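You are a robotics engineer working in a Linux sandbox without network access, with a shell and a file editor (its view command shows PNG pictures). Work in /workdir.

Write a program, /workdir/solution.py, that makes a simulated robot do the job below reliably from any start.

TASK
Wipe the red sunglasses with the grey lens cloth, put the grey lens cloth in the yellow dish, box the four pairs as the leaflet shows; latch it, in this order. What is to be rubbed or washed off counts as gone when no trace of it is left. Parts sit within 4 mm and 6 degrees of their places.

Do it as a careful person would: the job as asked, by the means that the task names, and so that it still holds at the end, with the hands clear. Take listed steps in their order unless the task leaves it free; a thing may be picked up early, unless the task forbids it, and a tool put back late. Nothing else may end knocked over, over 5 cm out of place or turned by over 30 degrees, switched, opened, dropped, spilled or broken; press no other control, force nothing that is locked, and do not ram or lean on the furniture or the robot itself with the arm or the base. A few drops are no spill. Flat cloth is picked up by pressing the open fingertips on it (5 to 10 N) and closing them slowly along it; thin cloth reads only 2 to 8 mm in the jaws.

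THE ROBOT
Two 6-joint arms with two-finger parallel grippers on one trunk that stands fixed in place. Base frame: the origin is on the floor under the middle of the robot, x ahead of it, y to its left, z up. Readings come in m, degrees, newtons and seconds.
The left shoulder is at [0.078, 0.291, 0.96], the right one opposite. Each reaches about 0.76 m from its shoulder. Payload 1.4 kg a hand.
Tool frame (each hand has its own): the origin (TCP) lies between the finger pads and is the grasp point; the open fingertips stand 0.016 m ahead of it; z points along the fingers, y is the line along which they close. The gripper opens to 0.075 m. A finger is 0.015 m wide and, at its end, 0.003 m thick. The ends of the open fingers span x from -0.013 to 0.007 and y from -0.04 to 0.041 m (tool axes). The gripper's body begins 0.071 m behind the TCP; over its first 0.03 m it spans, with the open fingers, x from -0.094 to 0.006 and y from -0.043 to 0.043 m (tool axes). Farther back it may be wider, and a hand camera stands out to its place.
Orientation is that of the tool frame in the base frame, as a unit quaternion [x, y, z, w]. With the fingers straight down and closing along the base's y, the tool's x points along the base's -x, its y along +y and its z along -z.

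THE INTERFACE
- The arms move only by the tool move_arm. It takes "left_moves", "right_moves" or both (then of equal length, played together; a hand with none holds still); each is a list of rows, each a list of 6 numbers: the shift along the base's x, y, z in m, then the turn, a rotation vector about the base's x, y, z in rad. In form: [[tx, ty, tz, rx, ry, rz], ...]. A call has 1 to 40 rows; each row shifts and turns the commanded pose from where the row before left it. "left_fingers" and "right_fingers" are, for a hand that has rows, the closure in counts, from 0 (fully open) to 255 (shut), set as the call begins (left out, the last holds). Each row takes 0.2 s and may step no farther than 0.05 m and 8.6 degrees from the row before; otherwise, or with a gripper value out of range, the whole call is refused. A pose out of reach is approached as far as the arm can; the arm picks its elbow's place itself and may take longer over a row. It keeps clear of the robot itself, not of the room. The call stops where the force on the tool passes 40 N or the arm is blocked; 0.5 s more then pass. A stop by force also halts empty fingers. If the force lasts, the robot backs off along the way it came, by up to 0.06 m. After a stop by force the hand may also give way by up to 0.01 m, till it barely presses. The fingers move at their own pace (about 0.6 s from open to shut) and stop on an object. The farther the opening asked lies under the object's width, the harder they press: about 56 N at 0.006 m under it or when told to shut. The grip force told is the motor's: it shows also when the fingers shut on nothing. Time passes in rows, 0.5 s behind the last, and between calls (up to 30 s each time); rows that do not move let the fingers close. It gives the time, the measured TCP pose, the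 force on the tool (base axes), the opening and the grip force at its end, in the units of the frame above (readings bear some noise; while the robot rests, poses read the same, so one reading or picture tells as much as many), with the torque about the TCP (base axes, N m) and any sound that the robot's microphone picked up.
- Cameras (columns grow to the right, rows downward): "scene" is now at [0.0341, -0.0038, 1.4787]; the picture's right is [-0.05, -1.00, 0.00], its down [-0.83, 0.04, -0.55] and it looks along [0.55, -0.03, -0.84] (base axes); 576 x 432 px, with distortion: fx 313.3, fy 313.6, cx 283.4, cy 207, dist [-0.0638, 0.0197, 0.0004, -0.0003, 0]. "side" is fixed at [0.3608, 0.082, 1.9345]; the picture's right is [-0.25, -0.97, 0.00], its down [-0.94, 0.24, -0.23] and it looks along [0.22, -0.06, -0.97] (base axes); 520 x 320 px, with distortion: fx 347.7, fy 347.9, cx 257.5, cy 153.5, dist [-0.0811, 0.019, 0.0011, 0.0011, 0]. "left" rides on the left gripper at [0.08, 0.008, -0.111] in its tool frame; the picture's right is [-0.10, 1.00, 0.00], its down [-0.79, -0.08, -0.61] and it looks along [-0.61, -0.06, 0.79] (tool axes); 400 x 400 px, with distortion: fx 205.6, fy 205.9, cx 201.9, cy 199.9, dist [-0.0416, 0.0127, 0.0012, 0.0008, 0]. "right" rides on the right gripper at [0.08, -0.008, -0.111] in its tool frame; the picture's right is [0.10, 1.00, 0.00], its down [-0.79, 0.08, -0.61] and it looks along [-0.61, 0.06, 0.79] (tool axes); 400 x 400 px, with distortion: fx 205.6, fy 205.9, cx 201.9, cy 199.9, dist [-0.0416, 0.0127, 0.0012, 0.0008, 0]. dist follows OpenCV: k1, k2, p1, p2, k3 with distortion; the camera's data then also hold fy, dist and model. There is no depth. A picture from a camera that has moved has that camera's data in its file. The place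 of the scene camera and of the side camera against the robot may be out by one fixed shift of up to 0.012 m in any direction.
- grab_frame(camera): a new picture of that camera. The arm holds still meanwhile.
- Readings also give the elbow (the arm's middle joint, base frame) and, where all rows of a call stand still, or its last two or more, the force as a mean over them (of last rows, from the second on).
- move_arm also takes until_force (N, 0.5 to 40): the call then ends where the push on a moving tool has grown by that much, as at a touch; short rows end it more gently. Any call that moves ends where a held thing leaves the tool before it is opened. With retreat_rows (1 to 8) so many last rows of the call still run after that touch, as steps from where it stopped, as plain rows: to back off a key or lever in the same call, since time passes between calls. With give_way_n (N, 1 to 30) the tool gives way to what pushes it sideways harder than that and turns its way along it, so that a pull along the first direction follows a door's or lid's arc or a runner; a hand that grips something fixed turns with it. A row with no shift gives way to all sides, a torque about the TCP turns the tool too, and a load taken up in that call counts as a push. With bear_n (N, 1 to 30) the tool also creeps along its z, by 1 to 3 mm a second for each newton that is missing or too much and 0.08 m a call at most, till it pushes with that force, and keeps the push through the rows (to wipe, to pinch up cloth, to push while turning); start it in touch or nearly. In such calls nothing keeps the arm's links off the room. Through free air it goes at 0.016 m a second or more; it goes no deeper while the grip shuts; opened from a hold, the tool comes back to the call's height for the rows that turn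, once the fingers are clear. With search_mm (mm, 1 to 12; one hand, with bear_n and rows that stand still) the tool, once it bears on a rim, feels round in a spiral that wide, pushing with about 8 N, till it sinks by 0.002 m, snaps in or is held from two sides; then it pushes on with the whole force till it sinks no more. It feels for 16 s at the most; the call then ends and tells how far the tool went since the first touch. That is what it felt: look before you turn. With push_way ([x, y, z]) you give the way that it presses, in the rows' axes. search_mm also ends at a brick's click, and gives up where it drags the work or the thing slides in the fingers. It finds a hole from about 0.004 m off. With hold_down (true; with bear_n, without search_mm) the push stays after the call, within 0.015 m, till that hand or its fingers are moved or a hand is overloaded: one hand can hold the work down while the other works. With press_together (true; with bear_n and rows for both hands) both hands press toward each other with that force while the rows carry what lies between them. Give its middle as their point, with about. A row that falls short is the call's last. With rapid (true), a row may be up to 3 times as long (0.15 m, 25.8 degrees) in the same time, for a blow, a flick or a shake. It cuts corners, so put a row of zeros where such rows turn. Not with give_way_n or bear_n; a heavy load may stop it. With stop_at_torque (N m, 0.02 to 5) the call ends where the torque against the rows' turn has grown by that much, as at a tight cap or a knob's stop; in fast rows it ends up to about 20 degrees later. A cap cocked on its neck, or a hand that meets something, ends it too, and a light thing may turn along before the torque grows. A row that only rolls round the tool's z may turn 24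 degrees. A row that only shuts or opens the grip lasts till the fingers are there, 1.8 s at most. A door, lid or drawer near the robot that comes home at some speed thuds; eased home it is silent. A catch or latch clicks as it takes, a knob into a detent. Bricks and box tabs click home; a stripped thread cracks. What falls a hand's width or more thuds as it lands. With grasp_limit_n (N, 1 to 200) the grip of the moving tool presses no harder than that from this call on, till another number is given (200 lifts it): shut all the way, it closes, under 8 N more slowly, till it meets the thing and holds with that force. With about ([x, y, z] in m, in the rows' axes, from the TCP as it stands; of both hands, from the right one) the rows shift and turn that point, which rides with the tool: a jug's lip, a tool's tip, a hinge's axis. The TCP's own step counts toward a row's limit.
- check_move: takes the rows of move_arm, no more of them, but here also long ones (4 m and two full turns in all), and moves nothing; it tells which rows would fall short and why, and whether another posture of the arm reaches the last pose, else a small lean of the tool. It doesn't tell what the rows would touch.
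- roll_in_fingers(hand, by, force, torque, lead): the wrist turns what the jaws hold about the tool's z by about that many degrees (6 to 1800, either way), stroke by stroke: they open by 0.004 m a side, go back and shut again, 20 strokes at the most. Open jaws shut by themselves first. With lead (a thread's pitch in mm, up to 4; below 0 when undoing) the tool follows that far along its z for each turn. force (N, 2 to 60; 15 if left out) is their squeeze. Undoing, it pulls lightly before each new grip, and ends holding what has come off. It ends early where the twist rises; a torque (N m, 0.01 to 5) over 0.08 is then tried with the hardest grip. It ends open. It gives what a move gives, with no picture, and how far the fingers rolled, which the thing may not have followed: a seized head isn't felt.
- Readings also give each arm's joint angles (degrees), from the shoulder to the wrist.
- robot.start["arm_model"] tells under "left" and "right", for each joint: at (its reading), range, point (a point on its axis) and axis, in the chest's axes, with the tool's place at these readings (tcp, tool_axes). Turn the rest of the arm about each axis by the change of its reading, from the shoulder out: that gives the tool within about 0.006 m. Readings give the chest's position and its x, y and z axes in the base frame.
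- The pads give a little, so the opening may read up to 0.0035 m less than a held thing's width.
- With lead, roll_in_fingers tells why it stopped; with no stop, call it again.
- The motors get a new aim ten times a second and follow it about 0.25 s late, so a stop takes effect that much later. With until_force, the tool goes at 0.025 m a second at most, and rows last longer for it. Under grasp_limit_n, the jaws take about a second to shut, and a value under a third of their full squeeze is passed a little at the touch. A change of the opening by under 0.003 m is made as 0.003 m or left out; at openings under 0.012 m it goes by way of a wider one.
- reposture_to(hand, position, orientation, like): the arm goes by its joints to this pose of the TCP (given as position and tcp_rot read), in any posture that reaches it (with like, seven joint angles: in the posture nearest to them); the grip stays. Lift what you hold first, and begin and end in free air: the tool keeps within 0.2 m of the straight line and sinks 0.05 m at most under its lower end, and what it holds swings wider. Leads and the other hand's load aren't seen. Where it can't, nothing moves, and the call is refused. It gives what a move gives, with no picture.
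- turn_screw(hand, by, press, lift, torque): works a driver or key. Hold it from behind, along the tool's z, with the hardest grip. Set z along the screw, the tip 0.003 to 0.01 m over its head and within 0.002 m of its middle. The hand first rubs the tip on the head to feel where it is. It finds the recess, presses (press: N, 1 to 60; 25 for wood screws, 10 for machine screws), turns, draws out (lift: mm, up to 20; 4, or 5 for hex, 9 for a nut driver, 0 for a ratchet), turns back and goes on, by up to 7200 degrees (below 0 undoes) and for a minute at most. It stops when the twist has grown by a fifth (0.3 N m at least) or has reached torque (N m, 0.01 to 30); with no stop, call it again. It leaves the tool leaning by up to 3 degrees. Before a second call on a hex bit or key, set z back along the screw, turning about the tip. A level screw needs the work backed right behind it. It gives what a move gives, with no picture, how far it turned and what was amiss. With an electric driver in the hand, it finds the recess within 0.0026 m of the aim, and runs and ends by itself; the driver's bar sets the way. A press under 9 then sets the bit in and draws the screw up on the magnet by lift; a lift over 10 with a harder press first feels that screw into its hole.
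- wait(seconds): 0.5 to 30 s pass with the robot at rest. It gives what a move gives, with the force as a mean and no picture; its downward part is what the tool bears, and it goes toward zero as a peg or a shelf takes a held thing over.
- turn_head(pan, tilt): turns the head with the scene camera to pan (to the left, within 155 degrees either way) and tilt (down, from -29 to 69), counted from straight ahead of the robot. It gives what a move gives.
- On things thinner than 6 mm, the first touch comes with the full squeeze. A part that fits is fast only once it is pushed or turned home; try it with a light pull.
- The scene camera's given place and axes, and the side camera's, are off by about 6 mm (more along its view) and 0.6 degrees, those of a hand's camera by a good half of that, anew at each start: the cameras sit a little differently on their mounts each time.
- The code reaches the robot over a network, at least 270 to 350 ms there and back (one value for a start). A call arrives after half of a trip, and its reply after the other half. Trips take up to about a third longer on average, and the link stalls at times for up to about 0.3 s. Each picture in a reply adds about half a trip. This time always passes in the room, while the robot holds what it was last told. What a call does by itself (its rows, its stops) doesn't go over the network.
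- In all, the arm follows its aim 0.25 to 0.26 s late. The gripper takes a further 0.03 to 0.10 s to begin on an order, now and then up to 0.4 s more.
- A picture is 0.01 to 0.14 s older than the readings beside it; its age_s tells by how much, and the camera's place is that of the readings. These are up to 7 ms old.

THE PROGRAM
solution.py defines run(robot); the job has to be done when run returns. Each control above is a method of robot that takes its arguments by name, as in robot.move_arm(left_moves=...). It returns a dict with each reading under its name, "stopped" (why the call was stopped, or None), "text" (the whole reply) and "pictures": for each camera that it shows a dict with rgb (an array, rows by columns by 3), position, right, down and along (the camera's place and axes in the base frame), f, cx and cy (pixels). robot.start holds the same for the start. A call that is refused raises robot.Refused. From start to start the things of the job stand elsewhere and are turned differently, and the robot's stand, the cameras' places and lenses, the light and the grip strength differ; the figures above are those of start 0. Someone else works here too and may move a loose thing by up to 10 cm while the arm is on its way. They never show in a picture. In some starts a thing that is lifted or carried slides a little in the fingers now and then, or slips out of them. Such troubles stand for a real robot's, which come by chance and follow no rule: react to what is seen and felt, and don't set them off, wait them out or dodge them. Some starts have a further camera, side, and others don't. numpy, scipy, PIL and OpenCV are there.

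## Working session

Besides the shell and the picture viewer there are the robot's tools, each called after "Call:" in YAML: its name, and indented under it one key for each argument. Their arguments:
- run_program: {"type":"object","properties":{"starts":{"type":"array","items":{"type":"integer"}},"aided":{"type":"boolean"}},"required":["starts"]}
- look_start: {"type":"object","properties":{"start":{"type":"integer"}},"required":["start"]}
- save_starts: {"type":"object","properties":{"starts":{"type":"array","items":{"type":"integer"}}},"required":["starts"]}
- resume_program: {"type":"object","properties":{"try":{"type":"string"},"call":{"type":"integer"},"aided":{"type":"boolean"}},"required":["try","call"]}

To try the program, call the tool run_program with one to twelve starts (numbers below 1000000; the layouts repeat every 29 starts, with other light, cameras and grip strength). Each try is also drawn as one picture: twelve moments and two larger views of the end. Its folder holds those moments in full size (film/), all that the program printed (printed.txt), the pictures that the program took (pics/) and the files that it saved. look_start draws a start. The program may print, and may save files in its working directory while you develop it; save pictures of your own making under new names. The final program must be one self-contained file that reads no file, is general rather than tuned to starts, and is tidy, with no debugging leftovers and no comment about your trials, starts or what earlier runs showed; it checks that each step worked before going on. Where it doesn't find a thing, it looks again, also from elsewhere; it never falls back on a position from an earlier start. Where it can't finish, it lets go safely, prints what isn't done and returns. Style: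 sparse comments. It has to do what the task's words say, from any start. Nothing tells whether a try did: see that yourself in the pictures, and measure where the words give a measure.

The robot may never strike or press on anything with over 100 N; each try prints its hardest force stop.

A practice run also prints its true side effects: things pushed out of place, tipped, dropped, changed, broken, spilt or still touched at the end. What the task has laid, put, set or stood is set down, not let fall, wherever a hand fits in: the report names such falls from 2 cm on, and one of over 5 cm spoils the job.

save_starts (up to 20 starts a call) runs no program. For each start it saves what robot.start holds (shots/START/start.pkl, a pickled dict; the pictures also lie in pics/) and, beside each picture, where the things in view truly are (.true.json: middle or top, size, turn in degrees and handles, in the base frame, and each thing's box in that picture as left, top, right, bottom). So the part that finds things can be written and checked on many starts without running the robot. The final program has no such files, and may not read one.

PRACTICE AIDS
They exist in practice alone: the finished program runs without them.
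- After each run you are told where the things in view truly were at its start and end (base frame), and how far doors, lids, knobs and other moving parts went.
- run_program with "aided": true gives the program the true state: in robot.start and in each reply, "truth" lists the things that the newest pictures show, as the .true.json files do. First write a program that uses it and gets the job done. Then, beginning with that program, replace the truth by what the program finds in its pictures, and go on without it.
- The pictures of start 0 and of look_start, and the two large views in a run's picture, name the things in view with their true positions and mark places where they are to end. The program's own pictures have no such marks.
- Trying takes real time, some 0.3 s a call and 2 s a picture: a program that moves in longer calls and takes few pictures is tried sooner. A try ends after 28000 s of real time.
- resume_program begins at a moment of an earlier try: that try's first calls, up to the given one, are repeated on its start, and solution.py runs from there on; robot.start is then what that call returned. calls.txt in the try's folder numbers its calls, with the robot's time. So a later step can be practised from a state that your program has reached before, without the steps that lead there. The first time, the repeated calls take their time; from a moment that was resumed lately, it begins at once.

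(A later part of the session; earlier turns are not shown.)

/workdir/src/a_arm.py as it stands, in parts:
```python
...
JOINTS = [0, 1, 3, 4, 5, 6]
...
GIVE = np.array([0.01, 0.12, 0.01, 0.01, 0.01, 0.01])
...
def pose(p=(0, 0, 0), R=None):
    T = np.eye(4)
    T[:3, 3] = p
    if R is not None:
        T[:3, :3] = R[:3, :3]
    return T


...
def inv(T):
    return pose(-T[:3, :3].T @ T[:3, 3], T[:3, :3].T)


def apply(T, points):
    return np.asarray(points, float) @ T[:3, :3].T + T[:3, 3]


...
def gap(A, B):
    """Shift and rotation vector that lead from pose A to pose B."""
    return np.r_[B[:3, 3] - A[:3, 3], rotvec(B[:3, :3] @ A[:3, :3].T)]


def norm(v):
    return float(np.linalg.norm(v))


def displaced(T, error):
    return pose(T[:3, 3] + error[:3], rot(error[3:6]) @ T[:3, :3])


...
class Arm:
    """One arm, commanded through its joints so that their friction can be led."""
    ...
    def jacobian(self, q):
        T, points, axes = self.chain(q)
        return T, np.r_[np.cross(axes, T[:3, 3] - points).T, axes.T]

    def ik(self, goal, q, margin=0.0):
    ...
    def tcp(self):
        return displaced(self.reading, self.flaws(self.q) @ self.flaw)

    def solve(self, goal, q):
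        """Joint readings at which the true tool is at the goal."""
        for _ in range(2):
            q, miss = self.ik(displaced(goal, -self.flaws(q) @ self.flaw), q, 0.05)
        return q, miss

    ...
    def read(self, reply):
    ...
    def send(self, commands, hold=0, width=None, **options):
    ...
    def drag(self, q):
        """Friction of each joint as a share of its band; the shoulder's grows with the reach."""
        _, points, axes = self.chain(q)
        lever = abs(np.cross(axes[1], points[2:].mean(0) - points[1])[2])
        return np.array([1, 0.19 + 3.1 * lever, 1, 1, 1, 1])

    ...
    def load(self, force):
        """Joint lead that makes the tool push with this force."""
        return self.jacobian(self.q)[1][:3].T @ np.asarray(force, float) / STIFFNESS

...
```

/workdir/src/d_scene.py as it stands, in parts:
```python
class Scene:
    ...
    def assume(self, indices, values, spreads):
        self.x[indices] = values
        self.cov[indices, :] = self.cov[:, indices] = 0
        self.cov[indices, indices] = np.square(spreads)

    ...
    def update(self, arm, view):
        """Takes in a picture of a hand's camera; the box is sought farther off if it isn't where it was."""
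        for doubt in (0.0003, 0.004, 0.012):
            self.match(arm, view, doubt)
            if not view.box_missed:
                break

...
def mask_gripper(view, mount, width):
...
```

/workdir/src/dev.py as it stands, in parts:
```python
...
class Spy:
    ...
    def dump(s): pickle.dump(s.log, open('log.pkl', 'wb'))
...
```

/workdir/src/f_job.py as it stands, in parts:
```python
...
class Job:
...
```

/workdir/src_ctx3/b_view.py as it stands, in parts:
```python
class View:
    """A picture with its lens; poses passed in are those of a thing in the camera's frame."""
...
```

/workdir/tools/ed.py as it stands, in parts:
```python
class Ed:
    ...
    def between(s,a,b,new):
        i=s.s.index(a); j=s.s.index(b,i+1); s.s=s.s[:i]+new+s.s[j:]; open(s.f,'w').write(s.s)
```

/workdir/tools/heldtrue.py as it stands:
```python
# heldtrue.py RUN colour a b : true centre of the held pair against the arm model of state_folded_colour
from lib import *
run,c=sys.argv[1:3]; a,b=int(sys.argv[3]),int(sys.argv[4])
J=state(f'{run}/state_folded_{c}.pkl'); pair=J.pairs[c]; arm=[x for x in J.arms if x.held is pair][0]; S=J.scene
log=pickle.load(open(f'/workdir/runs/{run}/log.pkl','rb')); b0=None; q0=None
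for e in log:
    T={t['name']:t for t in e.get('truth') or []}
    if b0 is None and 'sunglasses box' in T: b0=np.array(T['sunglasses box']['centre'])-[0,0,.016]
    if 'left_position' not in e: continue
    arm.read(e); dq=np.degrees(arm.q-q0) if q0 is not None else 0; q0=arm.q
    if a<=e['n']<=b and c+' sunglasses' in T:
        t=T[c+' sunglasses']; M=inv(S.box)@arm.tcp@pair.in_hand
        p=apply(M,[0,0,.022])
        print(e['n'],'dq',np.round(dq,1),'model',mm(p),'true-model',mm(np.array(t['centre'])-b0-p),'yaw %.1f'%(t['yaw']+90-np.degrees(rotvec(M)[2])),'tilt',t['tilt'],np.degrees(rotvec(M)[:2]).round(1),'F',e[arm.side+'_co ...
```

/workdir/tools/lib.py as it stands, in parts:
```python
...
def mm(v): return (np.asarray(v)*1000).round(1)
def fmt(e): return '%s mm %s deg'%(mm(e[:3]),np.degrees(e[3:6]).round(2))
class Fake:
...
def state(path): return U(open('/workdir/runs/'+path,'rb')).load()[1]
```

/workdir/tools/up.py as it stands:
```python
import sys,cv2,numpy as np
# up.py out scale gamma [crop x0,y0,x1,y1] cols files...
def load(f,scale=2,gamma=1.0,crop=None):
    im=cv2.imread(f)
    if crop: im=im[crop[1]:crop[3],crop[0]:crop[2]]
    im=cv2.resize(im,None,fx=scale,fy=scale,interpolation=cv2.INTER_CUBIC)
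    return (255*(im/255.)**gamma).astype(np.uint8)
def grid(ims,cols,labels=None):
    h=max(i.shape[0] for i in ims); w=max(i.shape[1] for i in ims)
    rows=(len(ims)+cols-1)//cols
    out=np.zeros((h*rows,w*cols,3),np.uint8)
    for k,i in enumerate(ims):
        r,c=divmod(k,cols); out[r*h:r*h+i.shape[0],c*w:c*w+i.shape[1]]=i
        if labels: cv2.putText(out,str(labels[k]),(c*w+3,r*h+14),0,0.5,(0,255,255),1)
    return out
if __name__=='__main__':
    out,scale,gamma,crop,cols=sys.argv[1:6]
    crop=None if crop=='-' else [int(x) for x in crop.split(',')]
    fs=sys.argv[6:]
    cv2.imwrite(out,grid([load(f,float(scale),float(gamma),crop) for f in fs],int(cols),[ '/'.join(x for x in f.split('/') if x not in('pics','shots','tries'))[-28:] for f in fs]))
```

```bash
cd /workdir && cat > /tmp/t2.py <<'EOF'
import sys; sys.path.insert(0,'/workdir/tools')
from lib import *
D=pickle.load(open('/tmp/D.pkl','rb'))
def ev(name,F):
    A=[];y=[];R=[];X=[]
    for d,f in zip(D,F):
        if d['q'][2]<np.radians(68): continue
        W=np.linalg.inv(np.linalg.cholesky(d['cov']+np.diag([1e-4]*3+[3e-4]*3)**2))
        M=np.c_[np.eye(6),d['J']*np.radians(f),np.eye(6)*(d['q'][2]-1.3),np.eye(6)*(d['q'][1]-.7),np.eye(6)*(d['q'][0]-.65)]; R.append(M); X.append(d['x'])
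        A.append(W@M); y.append(W@d['x'])
    A=np.concatenate(A); y=np.concatenate(y); c=np.linalg.lstsq(A,y,rcond=None)[0]
    r=np.array([x-M@c for x,M in zip(X,R)])
    print(name,c[6:12],'chi',np.std(A@c-y).round(2),fmt(r.std(0)))
band=np.radians([.35,1.8,1.1,1.1,.8,.7]); mid=np.radians([0,-.2,-.3,0,0,0])
for k in (.1,.3,.5,.8,1.2,3): ev('tanh%g'%k,[np.tanh((d['lead']-mid)/band/k) for d in D])
for k in (.3,.5,.8,1.2): ev('clip%g'%k,[np.clip((d['lead']-mid)/band/k,-1,1) for d in D])
for k in (.1,.3,1,3): ev('tau%g'%k,[np.tanh(-d['tau']/k) for d in D])
for b in (.02,.05,.1,.17):
    s=np.zeros(6);F=[]
    for d in D: s=np.clip(s+np.degrees(d['dq'])/b,-1,1); F.append(s)
    ev('play%g'%b,F)
EOF
python3 /tmp/t2.py
cat > /tmp/t3.py <<'EOF'
import sys; sys.path.insert(0,'/workdir/tools')
from lib import *
for run in sys.argv[1:]:
    log=pickle.load(open(f'/workdir/runs/{run}/log.pkl','rb'))
    for side in ('left','right'):
        arm=Arm(Fake(log[0]),side); C=arm.command; prev=None; A=[];y=[]
        for e in log[1:]:
            if e['call']!='move_arm' or side+'_moves' not in e['args']: continue
            for r in e['args'][side+'_moves']: C=displaced(C,np.array(r))
            arm.read(e); qc=arm.ik(C,arm.q)[0]
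            T=[t for t in e.get('truth') or [] if t['name'].endswith(' sunglasses') and norm(t['centre']-arm.reading[:3,3])<0.05]
            if not T or not .0015<arm.width<.006: prev=None; continue
            s=np.clip((qc-arm.q)/np.radians([.2,1,.6,.6,.4,.4]),-1,1)
            cur=(np.array(T[0]['centre'])-apply(arm.reading,[0,0,.015]),s,arm.q)
            if prev and np.abs(cur[2]-prev[2]).max()<np.radians(4):
                A.append(arm.jacobian(arm.q)[1][:3]*np.radians(s-prev[1])); y.append(cur[0]-prev[0])
            prev=cur
        if not A: continue
        A=np.concatenate(A)/.0006; y=np.concatenate(y)/.0006; H=np.linalg.inv(A.T@A+np.eye(6)/.15**2); c=H@A.T@y
        print(run,side,len(y)//3,c.round(2),'sd',np.sqrt(np.diag(H)).round(2),'%.2f -> %.2f'%(y.std()*.6,(y-A@c).std()*.6))
EOF
python3 /tmp/t3.py 040_start0 040_start10 040_start11 040_start12 040_start3 040_start4 040_start5 040_start6 042_start0 042_start10 042_start3 042_start5
```

```text
tanh0.1 [-0.1479 -0.1477 -0.0136 -0.0379 -0.0526 -0.05  ] chi 1.55 [0.3 0.5 0.3] mm [0.14 0.07 0.09] deg
tanh0.3 [-0.1651 -0.1482 -0.015  -0.0393 -0.0552 -0.0503] chi 1.37 [0.3 0.4 0.3] mm [0.14 0.07 0.08] deg
tanh0.5 [-0.1873 -0.1543 -0.0177 -0.043  -0.0577 -0.0538] chi 1.31 [0.3 0.4 0.3] mm [0.14 0.07 0.07] deg
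tanh0.8 [-0.2287 -0.177  -0.0232 -0.0517 -0.0644 -0.0641] chi 1.31 [0.3 0.5 0.2] mm [0.15 0.07 0.07] deg
tanh1.2 [-0.2928 -0.221  -0.0313 -0.0666 -0.0783 -0.0826] chi 1.35 [0.3 0.5 0.2] mm [0.15 0.08 0.08] deg
tanh3 [-0.6255 -0.4694 -0.0712 -0.1457 -0.1619 -0.1819] chi 1.43 [0.3 0.5 0.2] mm [0.16 0.08 0.08] deg
clip0.3 [-0.1577 -0.1478 -0.0139 -0.0382 -0.0548 -0.0498] chi 1.39 [0.3 0.4 0.3] mm [0.14 0.08 0.08] deg
clip0.5 [-0.168  -0.1475 -0.0154 -0.0391 -0.0557 -0.0504] chi 1.33 [0.3 0.4 0.3] mm [0.14 0.08 0.07] deg
clip0.8 [-0.1951 -0.1477 -0.0171 -0.0423 -0.0565 -0.0519] chi 1.34 [0.3 0.5 0.3] mm [0.15 0.07 0.07] deg
clip1.2 [-0.2486 -0.1812 -0.0282 -0.0555 -0.0613 -0.0685] chi 1.42 [0.3 0.5 0.2] mm [0.16 0.08 0.08] deg
tau0.1 [-0.1116 -0.003  -0.1352  0.2233 -0.1157  0.1181] chi 3.48 [0.7 1.1 1.3] mm [0.26 0.18 0.19] deg
tau0.3 [-0.1825  0.0123 -0.1916  0.3852 -0.1579 -0.0303] chi 3.18 [0.6 1.2 1.3] mm [0.27 0.16 0.14] deg
tau1 [-0.5063 -0.1506 -0.0712  0.4141 -0.2753 -0.3072] chi 3.11 [0.6 1.3 1.2] mm [0.29 0.14 0.13] deg
tau3 [-1.447  -0.7632  0.4534  0.0538 -0.2033 -0.5399] chi 3.01 [0.6 1.3 0.8] mm [0.29 0.12 0.13] deg
play0.02 [-0.1555 -0.1249 -0.0151 -0.0444 -0.0692 -0.0747] chi 1.96 [0.3 0.5 0.7] mm [0.15 0.1  0.06] deg
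play0.05 [-0.1546 -0.1203 -0.0149 -0.0376 -0.0686 -0.0646] chi 2.08 [0.3 0.5 0.7] mm [0.14 0.1  0.06] deg
play0.1 [-0.154  -0.1259 -0.0154 -0.0348 -0.0835 -0.0332] chi 2.01 [0.3 0.5 0.7] mm [0.14 0.1  0.07] deg
play0.17 [-0.1671 -0.1154 -0.0144 -0.0291 -0.0935 -0.0216] chi 2.36 [0.4 0.5 0.8] mm [0.16 0.14 0.09] deg
040_start0 left 30 [-0.19 -0.15 -0.02 -0.03 -0.07 -0.08] sd [0.01 0.01 0.01 0.02 0.03 0.09] 1.94 -> 0.80
040_start0 right 45 [-0.18 -0.09 -0.06 -0.05 -0.07 -0.08] sd [0.01 0.01 0.01 0.02 0.03 0.08] 1.48 -> 0.47
040_start10 left 17 [-0.2  -0.06 -0.04 -0.07 -0.07 -0.15] sd [0.01 0.02 0.02 0.02 0.03 0.09] 1.50 -> 0.54
040_start10 right 3 [ 0.    0.   -0.09  0.    0.   -0.03] sd [0.15 0.15 0.03 0.15 0.15 0.13] 0.76 -> 0.18
040_start11 left 54 [-0.18 -0.13 -0.03 -0.06 -0.13  0.08] sd [0.01 0.01 0.01 0.02 0.02 0.07] 1.67 -> 0.66
040_start11 right 13 [-0.17 -0.05 -0.04 -0.02 -0.07 -0.05] sd [0.02 0.03 0.02 0.04 0.08 0.12] 1.04 -> 0.44
040_start12 left 10 [-0.24 -0.14 -0.01 -0.06 -0.18  0.02] sd [0.04 0.02 0.02 0.05 0.06 0.14] 1.14 -> 0.42
040_start12 right 10 [ 0.1  -0.12 -0.01 -0.01 -0.   -0.09] sd [0.12 0.03 0.02 0.06 0.08 0.12] 0.80 -> 0.52
040_start3 left 23 [-0.18 -0.11 -0.01 -0.06 -0.05 -0.01] sd [0.01 0.01 0.01 0.02 0.04 0.11] 1.98 -> 0.39
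040_start3 right 4 [ 0.    0.   -0.04  0.03  0.   -0.03] sd [0.15 0.15 0.04 0.05 0.15 0.14] 0.66 -> 0.61
040_start4 left 15 [-0.16 -0.09 -0.04 -0.06 -0.1  -0.06] sd [0.01 0.01 0.02 0.04 0.04 0.1 ] 1.41 -> 0.49
040_start4 right 28 [-0.25 -0.15  0.01 -0.1  -0.1   0.01] sd [0.01 0.01 0.01 0.02 0.03 0.1 ] 1.93 -> 0.68
040_start5 left 6 [ 0.   -0.12 -0.03 -0.04  0.   -0.07] sd [0.15 0.03 0.05 0.05 0.07 0.13] 0.86 -> 0.47
040_start5 right 3 [ 0.    0.   -0.1  -0.14  0.    0.08] sd [0.15 0.15 0.05 0.06 0.15 0.14] 0.86 -> 0.64
040_start6 left 28 [-0.12 -0.15  0.17  0.18 -0.41 -0.2 ] sd [0.01 0.01 0.01 0.02 0.03 0.09] 4.15 -> 3.78
040_start6 right 5 [ 0.   -0.14 -0.04 -0.04 -0.06 -0.11] sd [0.15 0.02 0.03 0.05 0.08 0.13] 1.16 -> 0.51
042_start0 left 30 [-0.16 -0.14 -0.01  0.   -0.04 -0.26] sd [0.07 0.01 0.15 0.15 0.08 0.09] 1.03 -> 0.56
042_start0 right 7 [ 0.08  0.01 -0.06 -0.   -0.    0.  ] sd [0.07 0.14 0.12 0.04 0.1  0.13] 0.57 -> 0.53
042_start10 left 15 [-0.05 -0.08  0.   -0.01  0.03 -0.11] sd [0.03 0.03 0.07 0.05 0.06 0.1 ] 0.58 -> 0.47
042_start10 right 32 [ 0.01 -0.07 -0.07 -0.1  -0.06 -0.04] sd [0.04 0.02 0.03 0.03 0.04 0.09] 0.71 -> 0.59
042_start3 left 30 [ 0.08 -0.1  -0.03 -0.07  0.06 -0.05] sd [0.03 0.01 0.03 0.03 0.05 0.1 ] 0.75 -> 0.50
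042_start3 right 13 [ 0.02 -0.09 -0.07 -0.08 -0.08 -0.01] sd [0.05 0.07 0.04 0.14 0.05 0.12] 0.54 -> 0.45
042_start5 left 8 [ 0.03 -0.08 -0.03 -0.01  0.05  0.02] sd [0.14 0.03 0.04 0.05 0.08 0.12] 0.53 -> 0.40
042_start5 right 14 [ 0.03 -0.09 -0.14 -0.1  -0.12  0.07] sd [0.05 0.03 0.05 0.05 0.1  0.13] 0.63 -> 0.45
```

```bash
cd /workdir && cat > /tmp/t3.py <<'EOF'
import sys; sys.path.insert(0,'/workdir/tools')
from lib import *
out=[]
for run in sys.argv[1:]:
    log=pickle.load(open(f'/workdir/runs/{run}/log.pkl','rb'))
    for side in ('left','right'):
        arm=Arm(Fake(log[0]),side); C=arm.command; S=[]
        for e in log[1:]:
            if e['call']!='move_arm' or side+'_moves' not in e['args']: continue
            for r in e['args'][side+'_moves']: C=displaced(C,np.array(r))
            arm.read(e); qc=arm.ik(C,arm.q)[0]
            T=[t for t in e.get('truth') or [] if t['name'].endswith(' sunglasses') and norm(t['centre']-arm.reading[:3,3])<0.05]
            ok=T and .0015<arm.width<.006
            S.append(dict(q=arm.q,lead=qc-arm.q,J=arm.jacobian(arm.q)[1][:3],e=np.array(T[0]['centre'])-apply(arm.reading,[0,0,.015]) if ok else None))
        out.append((run,side,S))
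pickle.dump(out,open('/tmp/S.pkl','wb'))
EOF
python3 /tmp/t3.py 040_start0 040_start10 040_start11 040_start12 040_start3 040_start4 040_start5 042_start0 042_start10 042_start3 042_start5
cat > /tmp/t4.py <<'EOF'
import pickle,numpy as np
np.set_printoptions(precision=3,suppress=True,linewidth=200)
out=pickle.load(open('/tmp/S.pkl','rb'))
band=np.radians([.35,1.6,1.1,1.1,.8,.7]); mid=np.radians([0,-.2,-.3,0,0,0])
def ev(name,upd):
    o=name
    for pre in ('040','042','0'):
        A=[];y=[]
        for run,side,S in out:
            if not run.startswith(pre): continue
            s=np.zeros(6)
            for p,d in zip(S,S[1:]):
                s0=s; s=upd(s,np.degrees(d['q']-p['q']),(d['lead']-mid)/band)
                if d['e'] is not None and p['e'] is not None and np.abs(d['q']-p['q']).max()<np.radians(4):
                    A.append(d['J']*np.radians(s-s0)); y.append(d['e']-p['e'])
        A=np.concatenate(A)*1000;y=np.concatenate(y)*1000; w=np.ones(len(y))
        for _ in range(4):
            c=np.linalg.solve((A.T*w)@A+np.eye(6)*10,(A.T*w)@y); w=1/(1+((y-A@c)/1.5)**2)
        o+='  | %s %.3f'%(c.round(2),np.sqrt(np.mean(np.minimum((y-A@c)**2,4))))
    print(o)
for k in (.3,.6,1): ev('lead%.2f'%k,lambda s,dq,l: np.clip(l/k,-1,1))
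for b in (.03,.06,.1,.14,.18,.25): ev('play%.2f'%b,lambda s,dq,l: np.clip(s+dq/b,-1,1))
for t in (.2,.35,.5,.7): ev('hyst%.2f'%t,lambda s,dq,l: np.where(np.abs(l)>t,np.sign(l),s))
for b in (.1,.14,.18): ev('mix %.2f'%b,lambda s,dq,l: np.where(np.arange(6)==0,np.clip(s+dq/b,-1,1),np.clip(l/.6,-1,1)))
ev('own     ',lambda s,dq,l: np.clip(s+dq/np.array([.18,.12,.04,.06,.08,.06]),-1,1))
EOF
python3 /tmp/t4.py
```

```text
lead0.30  | [-0.16 -0.12 -0.04 -0.05 -0.08 -0.05] 0.632  | [ 0.05 -0.1  -0.05 -0.06 -0.01 -0.14] 0.574  | [-0.15 -0.12 -0.04 -0.05 -0.09 -0.07] 0.675
lead0.60  | [-0.19 -0.12 -0.04 -0.05 -0.08 -0.07] 0.651  | [ 0.02 -0.11 -0.05 -0.06 -0.03 -0.14] 0.576  | [-0.18 -0.12 -0.04 -0.05 -0.09 -0.09] 0.658
lead1.00  | [-0.25 -0.13 -0.04 -0.06 -0.1  -0.05] 0.657  | [-0.06 -0.12 -0.07 -0.08 -0.08 -0.14] 0.555  | [-0.24 -0.12 -0.05 -0.06 -0.13 -0.08] 0.650
play0.03  | [-0.14 -0.1  -0.04 -0.04 -0.13 -0.05] 0.759  | [-0.04 -0.06 -0.03 -0.05 -0.07 -0.09] 0.587  | [-0.12 -0.09 -0.04 -0.04 -0.15 -0.06] 0.773
play0.06  | [-0.14 -0.11 -0.04 -0.04 -0.14 -0.04] 0.702  | [-0.06 -0.09 -0.05 -0.06 -0.1  -0.12] 0.534  | [-0.13 -0.11 -0.04 -0.05 -0.17 -0.07] 0.689
play0.10  | [-0.15 -0.12 -0.04 -0.05 -0.16 -0.06] 0.669  | [-0.08 -0.11 -0.07 -0.07 -0.12 -0.13] 0.507  | [-0.14 -0.12 -0.04 -0.05 -0.18 -0.09] 0.631
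play0.14  | [-0.15 -0.13 -0.04 -0.05 -0.18 -0.07] 0.668  | [-0.09 -0.13 -0.07 -0.08 -0.12 -0.13] 0.519  | [-0.15 -0.13 -0.04 -0.06 -0.18 -0.1 ] 0.625
play0.18  | [-0.18 -0.14 -0.04 -0.05 -0.21 -0.08] 0.681  | [-0.1  -0.15 -0.07 -0.08 -0.11 -0.14] 0.544  | [-0.17 -0.14 -0.04 -0.06 -0.21 -0.11] 0.645
play0.25  | [-0.24 -0.16 -0.04 -0.05 -0.29 -0.1 ] 0.737  | [-0.09 -0.17 -0.07 -0.08 -0.09 -0.15] 0.578  | [-0.23 -0.16 -0.04 -0.06 -0.27 -0.13] 0.703
hyst0.20  | [-0.15 -0.12 -0.04 -0.05 -0.09 -0.08] 0.744  | [ 0.04 -0.1  -0.05 -0.06 -0.01 -0.14] 0.588  | [-0.15 -0.12 -0.04 -0.05 -0.08 -0.11] 0.729
hyst0.35  | [-0.15 -0.12 -0.04 -0.04 -0.07 -0.15] 0.920  | [-0.01 -0.1  -0.06 -0.05 -0.02 -0.14] 0.593  | [-0.15 -0.12 -0.04 -0.04 -0.06 -0.15] 0.825
hyst0.50  | [-0.16 -0.12 -0.04 -0.03 -0.08 -0.22] 1.051  | [ 0.   -0.11 -0.06 -0.06 -0.03 -0.17] 0.591  | [-0.16 -0.12 -0.04 -0.04 -0.07 -0.21] 0.914
hyst0.70  | [-0.16 -0.12 -0.04 -0.02 -0.1  -0.26] 1.175  | [ 0.   -0.1  -0.06 -0.05 -0.03 -0.16] 0.618  | [-0.16 -0.12 -0.04 -0.03 -0.08 -0.22] 1.013
mix 0.10  | [-0.15 -0.12 -0.04 -0.06 -0.1  -0.01] 0.665  | [-0.05 -0.11 -0.05 -0.07 -0.08 -0.08] 0.533  | [-0.13 -0.12 -0.04 -0.06 -0.11 -0.01] 0.666
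mix 0.14  | [-0.15 -0.12 -0.04 -0.06 -0.1  -0.02] 0.656  | [-0.06 -0.11 -0.05 -0.07 -0.07 -0.08] 0.537  | [-0.14 -0.12 -0.04 -0.06 -0.1  -0.03] 0.645
mix 0.18  | [-0.18 -0.12 -0.04 -0.06 -0.09 -0.02] 0.652  | [-0.06 -0.11 -0.05 -0.07 -0.07 -0.09] 0.543  | [-0.17 -0.12 -0.04 -0.06 -0.1  -0.03] 0.645
own       | [-0.18 -0.13 -0.03 -0.05 -0.14 -0.04] 0.671  | [-0.1  -0.12 -0.03 -0.06 -0.1  -0.12] 0.525  | [-0.17 -0.12 -0.03 -0.05 -0.15 -0.07] 0.634
```

```bash
cd /workdir && sed -i '/^for k in (.3/,$d' /tmp/t4.py && cat >> /tmp/t4.py <<'EOF'
B=np.array([.16,.13,.04,.05,.09,.06])
for k in (1,1.5,2,2.5,3,4): ev('both%.1f'%k,lambda s,dq,l: np.clip(np.clip(s+dq/B,k*l-1,k*l+1),-1,1))
for k in (1,1.5,2): ev('half%.1f'%k,lambda s,dq,l: np.clip(np.clip(s+dq/B,k*l-.5,k*l+.5),-1,1))
EOF
python3 /tmp/t4.py; sed -i '/^for k in (.1,.3,.5/,$d' /tmp/t2.py; cat >> /tmp/t2.py <<'EOF'
B=np.array([.16,.13,.04,.05,.09,.06])
for w in (1,.5):
  for k in (1,1.5,2,3):
    s=np.zeros(6);F=[]
    for d in D: l=(d['lead']-mid)/band; s=np.clip(np.clip(s+np.degrees(d['dq'])/B,k*l-w,k*l+w),-1,1); F.append(s)
    ev('both%g %g'%(k,w),F)
EOF
python3 /tmp/t2.py; grep -h creep runs/042_start{3,5,10}/out.txt | awk '$2!="[0." && $3!="0."' | cut -c1-150 | head -40
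```

```text
both1.0  | [-0.17 -0.13 -0.03 -0.05 -0.12 -0.06] 0.589  | [-0.12 -0.12 -0.03 -0.07 -0.13 -0.1 ] 0.488  | [-0.17 -0.13 -0.03 -0.06 -0.14 -0.07] 0.560
both1.5  | [-0.17 -0.13 -0.03 -0.05 -0.11 -0.05] 0.546  | [-0.13 -0.12 -0.03 -0.07 -0.13 -0.1 ] 0.482  | [-0.17 -0.13 -0.03 -0.06 -0.12 -0.07] 0.529
both2.0  | [-0.17 -0.12 -0.03 -0.05 -0.09 -0.04] 0.553  | [-0.14 -0.11 -0.03 -0.07 -0.13 -0.12] 0.483  | [-0.17 -0.12 -0.03 -0.05 -0.11 -0.07] 0.532
both2.5  | [-0.17 -0.12 -0.03 -0.05 -0.09 -0.04] 0.565  | [-0.15 -0.11 -0.03 -0.06 -0.11 -0.13] 0.502  | [-0.17 -0.12 -0.03 -0.05 -0.1  -0.07] 0.545
both3.0  | [-0.17 -0.12 -0.03 -0.05 -0.09 -0.04] 0.573  | [-0.16 -0.11 -0.03 -0.06 -0.1  -0.14] 0.525  | [-0.17 -0.12 -0.03 -0.05 -0.09 -0.08] 0.558
both4.0  | [-0.16 -0.12 -0.03 -0.05 -0.09 -0.04] 0.579  | [-0.13 -0.11 -0.04 -0.05 -0.09 -0.14] 0.556  | [-0.16 -0.12 -0.03 -0.05 -0.09 -0.08] 0.573
half1.0  | [-0.18 -0.13 -0.04 -0.05 -0.1  -0.07] 0.564  | [-0.14 -0.12 -0.04 -0.07 -0.14 -0.1 ] 0.489  | [-0.18 -0.13 -0.04 -0.06 -0.12 -0.07] 0.543
half1.5  | [-0.18 -0.12 -0.04 -0.05 -0.09 -0.05] 0.565  | [-0.16 -0.12 -0.03 -0.07 -0.13 -0.13] 0.500  | [-0.18 -0.12 -0.04 -0.06 -0.1  -0.07] 0.545
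half2.0  | [-0.17 -0.12 -0.04 -0.05 -0.09 -0.05] 0.579  | [-0.16 -0.11 -0.04 -0.06 -0.11 -0.14] 0.536  | [-0.17 -0.12 -0.04 -0.05 -0.09 -0.08] 0.565
both1 1 [-0.1631 -0.15   -0.0103 -0.0474 -0.0906 -0.0547] chi 1.72 [0.3 0.5 0.5] mm [0.15 0.1  0.08] deg
both1.5 1 [-0.1598 -0.1546 -0.0125 -0.0439 -0.0755 -0.0477] chi 1.47 [0.3 0.4 0.4] mm [0.12 0.09 0.07] deg
both2 1 [-0.156  -0.1499 -0.0145 -0.0373 -0.0633 -0.0464] chi 1.3 [0.3 0.4 0.3] mm [0.12 0.08 0.07] deg
both3 1 [-0.155  -0.1472 -0.0165 -0.0397 -0.0643 -0.0511] chi 1.31 [0.3 0.4 0.2] mm [0.12 0.07 0.07] deg
both1 0.5 [-0.1667 -0.1545 -0.0123 -0.0449 -0.0743 -0.0502] chi 1.45 [0.3 0.4 0.4] mm [0.13 0.09 0.07] deg
both1.5 0.5 [-0.1611 -0.15   -0.014  -0.0372 -0.0624 -0.0468] chi 1.26 [0.3 0.4 0.3] mm [0.12 0.08 0.07] deg
both2 0.5 [-0.1581 -0.1475 -0.0159 -0.0392 -0.0628 -0.0501] chi 1.3 [0.3 0.4 0.3] mm [0.12 0.07 0.07] deg
both3 0.5 [-0.153  -0.1474 -0.0154 -0.0389 -0.0598 -0.0505] chi 1.38 [0.3 0.4 0.3] mm [0.13 0.07 0.08] deg
      creep [-0.3  -0.    0.   -0.8   0.    0.27] [ 0.02 -0.09  0.14  0.43  0.01  0.04] [-2.1 -1.2 -0.2 -0.1  0.1 -0.1]
      creep [-0.64  0.77  0.   -0.65 -1.21  0.  ] [-0.02 -0.55 -0.02  0.43  0.04  0.1 ] [ 0.1 -0.2  2.4 -0.1  0.3  0.1]
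```

```bash
cd /workdir && cp -r src src_ctx4 && cat tools/ed.py
cat > /tmp/e.py <<'EOF'
import sys; sys.path.insert(0,'/workdir/tools')
from ed import Ed
R=Ed('a_arm.py')
R("GIVE = np.array([0.01, 0.12, 0.01, 0.01, 0.01, 0.01])","PLAY = np.radians([0.17, 0.13, 0.03, 0.05, 0.09, 0.06])\nSTRETCHES = np.radians([76, 68, 58, 46])")
R("self.band = np.radians([[-0.35, -1.5, -1.5, -1.4, -1.0, -0.8], [0.4, 1.1, 0.8, 1.4, 1.0, 0.8]])",
  "self.band = np.radians([[-0.52, -1.6, -1.5, -1.4, -1.05, -0.85], [0.55, 1.2, 0.8, 1.4, 1.05, 0.85]])")
R("""        self.way = np.zeros(6)
        self.read(robot.start)
        self.command, self.q_command = self.reading, self.ik(self.reading, self.q)[0]
""","""        self.way = np.zeros(6)
        self.command, self.q = self.motors(robot.start)
        self.q_command = self.ik(self.command, self.q)[0]
        self.read(robot.start)
""")
R("""        return np.concatenate(columns, axis=1)
""","""        columns += [np.eye(6)[:, [0, 1, 5]] * [0.014, 0.014, 0.02] * max(0, bend - q[2]) for bend in STRETCHES]
        return np.concatenate(columns, axis=1)
""")
R.between("    def read(self, reply):","    def send(",'''    def motors(self, reply):
        read = pose(reply[self.side + "_position"], Rotation.from_quat(reply[self.side + "_tcp_rot"]).as_matrix())
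        q = np.radians(reply[self.side + "_joint angles"])[JOINTS]
        T, J = self.jacobian(q)
        weight = np.array([8, 8, 8, 0.6, 0.6, 0.6])
        J = J * weight[:, None]
        return read, q + np.linalg.solve(J.T @ J + np.eye(6), J.T @ (gap(T, read) * weight))

    def read(self, reply):
        """The links trail their motors by the play of the gears."""
        read, q = self.motors(reply)
        low, high = self.band * self.drag(q)
        pull = (2 * (self.q_command - q) - low - high) / (high - low - 2 * PLAY)
        trail = PLAY * np.clip(np.clip((q - self.q) / PLAY, 2 * pull - 1, 2 * pull + 1), -1, 1)
        self.q, self.reading = q - trail, displaced(read, -self.jacobian(q)[1] @ trail)
        self.force = np.array(reply[self.side + "_contact_force"])  #D
        self.width = reply[self.side + "_grip_width"]

''')
R("""        change = np.clip(np.where(step > 0, high, low) - lead, -np.abs(ways) / GIVE, np.abs(ways) / GIVE)
        q0 = self.q  #D
        self.send(self.q + ways + lead + change, hold)
""","""        q0 = self.q  #D
        self.send(self.q + ways + lead, hold)
""")
R("lead = np.where(step, lead, np.clip(","lead = np.where(step, np.where(step > 0, high, low), np.clip(")
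EOF
python3 /tmp/e.py; grep -n "\.force" src/*.py | grep -v '#D'; grep -n "def send" -B3 -A3 src/a_arm.py
```

```text
class Ed:
    def __init__(s,f): s.f='/workdir/src/'+f; s.s=open(s.f).read()
    def __call__(s,a,b):
        assert s.s.count(a)==1,(s.s.count(a),a); s.s=s.s.replace(a,b); open(s.f,'w').write(s.s)
    def between(s,a,b,new):
        i=s.s.index(a); j=s.s.index(b,i+1); s.s=s.s[:i]+new+s.s[j:]; open(s.f,'w').write(s.s)
181-        self.force = np.array(reply[self.side + "_contact_force"])  #D
182-        self.width = reply[self.side + "_grip_width"]
183-
184:    def send(self, commands, hold=0, width=None, **options):
185-        rows = []
186-        for q in commands:
187-            goal = self.fk(q)
```

```bash
cd /workdir && cat > /tmp/e.py <<'EOF'
import sys; sys.path.insert(0,'/workdir/tools')
from ed import Ed
R=Ed('d_scene.py')
R("""        A[6:, :7] = np.eye(7)
""","""        A[6:, :7] = np.eye(7)
        unsteady = np.arange(-3 * len(STRETCHES), 0) + self.part[arm.side].stop
        prior[unsteady, unsteady] += A[:, unsteady].any(0) * (0.35 + 300 * doubt) ** 2
""")
EOF
python3 /tmp/e.py; cat > tools/kf.py <<'EOF'
# kf.py [-v] RUN... : replays the scene filter over a run's hand pictures
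from lib import *
import re
verb='-v' in sys.argv
for run in [a for a in sys.argv[1:] if a!='-v']:
    log=pickle.load(open(f'/workdir/runs/{run}/log.pkl','rb')); txt=open(f'/workdir/runs/{run}/out.txt').read()
    old={int(m[0]):m[1] for m in re.findall(r'^(\d+) scene (.*)$',txt,re.M)}
    J1=state(f'{run}/state_step1.pkl'); J=Job(Fake(log[0])); S=J.scene
    place=np.array(re.search(r'box scan \[(.*?)\]',txt)[1].split(),float)
    S.assume([0,1,3],place[[0,1,3]],[.012,.012,.03]); S.assume([4,5,2,6],place,[.012,.012,.012,.03])
    for a,b in zip(J.arms,J1.arms): a.mount=b.mount
    end=re.search(r'state step7 call (\d+)',txt); end=int(end[1]) if end else 1e9; E=[];O=[]
    for e in log[1:]:
        if e['n']>end: break
        if e['call']=='move_arm':
            for a in J.arms:
                for r in e['args'].get(a.side+'_moves',[]): a.command=displaced(a.command,np.array(r))
                a.q_command=a.ik(a.command,a.motors(e)[1])[0]; a.read(e)
        if e['n'] in old:
            (c,p),=e['pictures'].items(); a=getattr(J,c); v=View(p); mask_gripper(v,a.mount,a.width)
            rel=lambda: inv(S.box if norm(apply(inv(S.box),a.tcp[:3,3])[:2])<.2 else S.board)@a.tcp
            r0=rel(); S.update(a,v); f=v.fit; g=gap(r0,rel())
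            if e['n']>16: E.append(g[:3])
            if verb or v.doubt>.001: print(e['n'],c,'q3 %.0f'%np.degrees(a.q[2]),'%d/%.2f'%(f.count,f.share),'box %d/%d'%f.box,'rel',fmt(g),S.x[:4],v.doubt,'| old',old[e['n']].split(' surprise')[0])
    print(run,'rms',mm(np.sqrt(np.mean(np.square(E),0))),'median',mm(np.median(np.abs(E),0)))
EOF
python3 tools/kf.py -v 042_start0
```

```text
5 left q3 75 248/0.85 box 199/244 rel [-10.2   7.7 -16.5] mm [ 2.3   6.06 -0.35] deg [ 0.4698 -0.0065  0.7446 -0.0181] 0.0003 | old 248/0.85 box 199/244
7 left q3 72 195/0.82 box 161/201 rel [ 0.7  1.6 -0.6] mm [0.55 0.4  0.06] deg [ 0.4684 -0.007   0.7444 -0.0128] 0.0003 | old 195/0.82 box 161/201
9 left q3 88 182/0.93 box 127/136 rel [ 1.2 -3.5 -0.3] mm [-0.75 -0.2   0.12] deg [ 0.465  -0.0063  0.7512 -0.009 ] 0.0003 | old 182/0.93 box 127/136
11 right q3 80 244/0.84 box 199/245 rel [-25.   -2.8  -0.7] mm [ 1.52 -1.21 -3.59] deg [0.4761 0.0001 0.7553 0.0116] 0.0003 | old 245/0.84 box 200/245
13 right q3 62 182/0.79 box 147/191 rel [-2.1 -0.6 -1.8] mm [-0.54 -0.41 -0.26] deg [0.4774 0.001  0.7551 0.0133] 0.0003 | old 182/0.79 box 146/191
15 right q3 77 158/0.95 box 104/110 rel [ 3.4 -1.6  0.5] mm [-0.12 -0.43 -0.04] deg [0.4772 0.0019 0.7546 0.0103] 0.0003 | old 158/0.95 box 104/110
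18 right q3 54 155/0.89 box 110/128 rel [ 1.9 -1.4 -0.8] mm [-0.01 -0.03  0.25] deg [0.4779 0.002  0.7543 0.0115] 0.0003 | old 151/0.88 box 108/126
20 right q3 104 34/0.97 box 0/0 rel [0.  0.2 0.6] mm [ 0.01 -0.16  0.06] deg [0.4781 0.0021 0.7537 0.0119] 0.0003 | old 34/0.97 box 0/0
24 right q3 101 46/0.96 box 0/0 rel [0.1 0.1 0.2] mm [ 0.12 -0.04 -0.06] deg [0.4781 0.0021 0.7537 0.0119] 0.0003 | old 42/0.95 box 0/0
40 right q3 76 177/0.73 box 137/203 rel [ 0.8  0.1 -0.3] mm [-0.09  0.03  0.05] deg [0.4777 0.0019 0.7528 0.0118] 0.0003 | old 182/0.75 box 142/203
42 right q3 58 142/0.66 box 128/191 rel [ 0.1 -0.1 -0. ] mm [-0.01 -0.04 -0.12] deg [0.4777 0.0019 0.7529 0.0132] 0.0003 | old 143/0.66 box 129/192
44 right q3 55 132/0.65 box 120/185 rel [-0.7  0.3 -0.2] mm [-0.04  0.04  0.07] deg [0.4776 0.0019 0.7531 0.0135] 0.0003 | old 132/0.65 box 120/185
56 right q3 53 198/0.90 box 167/190 rel [-0.6 -0.3 -0. ] mm [ 0.   -0.04 -0.06] deg [0.4778 0.0019 0.753  0.014 ] 0.0003 | old 198/0.90 box 167/190
59 left q3 77 60/0.98 box 14/15 rel [ 0.4  0.4 -0.3] mm [-0.01  0.01 -0.04] deg [0.4779 0.002  0.7532 0.0146] 0.0003 | old 59/0.97 box 13/15
61 left q3 107 48/0.96 box 0/0 rel [ 1.1  0.7 -1. ] mm [-0.05  0.25  0.19] deg [0.4775 0.0022 0.7543 0.0154] 0.0003 | old 46/0.90 box 0/0
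70 left q3 104 35/0.97 box 0/0 rel [ 0.6  0.1 -0.3] mm [ 0.   -0.03 -0.02] deg [0.4773 0.0024 0.7533 0.0158] 0.0003 | old 27/0.75 box 0/0
86 left q3 88 134/0.65 box 99/172 rel [-0.5 -1.3  0. ] mm [-0.03  0.   -0.03] deg [0.4776 0.0028 0.7537 0.0146] 0.0003 | old 132/0.64 box 99/172
88 left q3 61 165/0.71 box 150/216 rel [-8.4 -5.7  0.2] mm [-0.05  0.1  -0.57] deg [0.4771 0.0034 0.7539 0.0146] 0.0003 | old 150/0.64 box 150/216
95 left q3 56 131/0.61 box 125/208 rel [-1.8 -1.2 -0.4] mm [-0.05  0.09 -0.21] deg [0.4772 0.0033 0.754  0.0149] 0.0003 | old 109/0.50 box 108/207
123 left q3 100 36/0.97 box 0/0 rel [-0.  0.  0.] mm [-0.02  0.    0.04] deg [0.4771 0.0033 0.754  0.0149] 0.0003 | old 35/0.95 box 0/0
131 left q3 52 217/0.70 box 207/248 rel [ 3.5  7.  -0. ] mm [ 0.06 -0.    0.08] deg [0.477  0.0032 0.7542 0.0152] 0.0003 | old 216/0.70 box 206/248
134 left q3 73 50/0.93 box 4/7 rel [-0.6 -0.7  0.1] mm [-0.   -0.01 -0.08] deg [0.4771 0.0032 0.7544 0.0148] 0.0003 | old 38/0.61 box 1/15
136 left q3 104 46/0.92 box 0/0 rel [-0.3 -0.1  0. ] mm [0.   0.03 0.01] deg [0.4771 0.0033 0.7542 0.0147] 0.0003 | old 48/0.92 box 0/0
150 left q3 53 232/0.75 box 208/249 rel [1.9 1.7 0. ] mm [ 0.07 -0.05  0.17] deg [0.4784 0.0033 0.754  0.0298] 0.0003 | old 217/0.71 box 207/249
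153 left q3 70 48/0.92 box 2/6 rel [-0.2 -0.8 -0. ] mm [ 0.    0.01 -0.07] deg [0.4785 0.0031 0.7539 0.0295] 0.0003 | old 26/0.46 box 5/11
155 left q3 103 46/0.88 box 0/0 rel [-0.1  0.   0. ] mm [0.02 0.01 0.01] deg [0.4786 0.0031 0.7539 0.0294] 0.0003 | old 46/0.88 box 0/0
166 left q3 54 247/0.80 box 210/250 rel [-0.6  0.2  0. ] mm [-0.02 -0.01 -0.11] deg [0.4809 0.0031 0.7538 0.0293] 0.0003 | old 216/0.70 box 209/250
169 left q3 68 49/0.94 box 3/6 rel [-0.2 -0.3 -0. ] mm [-0.01 -0.   -0.07] deg [0.481  0.0031 0.7537 0.029 ] 0.0003 | old 22/0.39 box 4/10
171 left q3 102 44/0.92 box 0/0 rel [-0.1  0.1  0.1] mm [0.   0.01 0.01] deg [0.481  0.0031 0.7536 0.0289] 0.0003 | old 43/0.88 box 0/0
042_start0 rms [2.1 2.  0.3] median [0.6 0.3 0.1]
```

```bash
cd /workdir && python3 tools/up.py /tmp/a.png 1 1 0,0,800,450 2 runs/042_start0/f0007_scene.jpg runs/042_start5/f0013_scene.jpg runs/042_start3/f0005_scene.jpg runs/042_start10/f0011_scene.jpg
```

```text
(no output)
```

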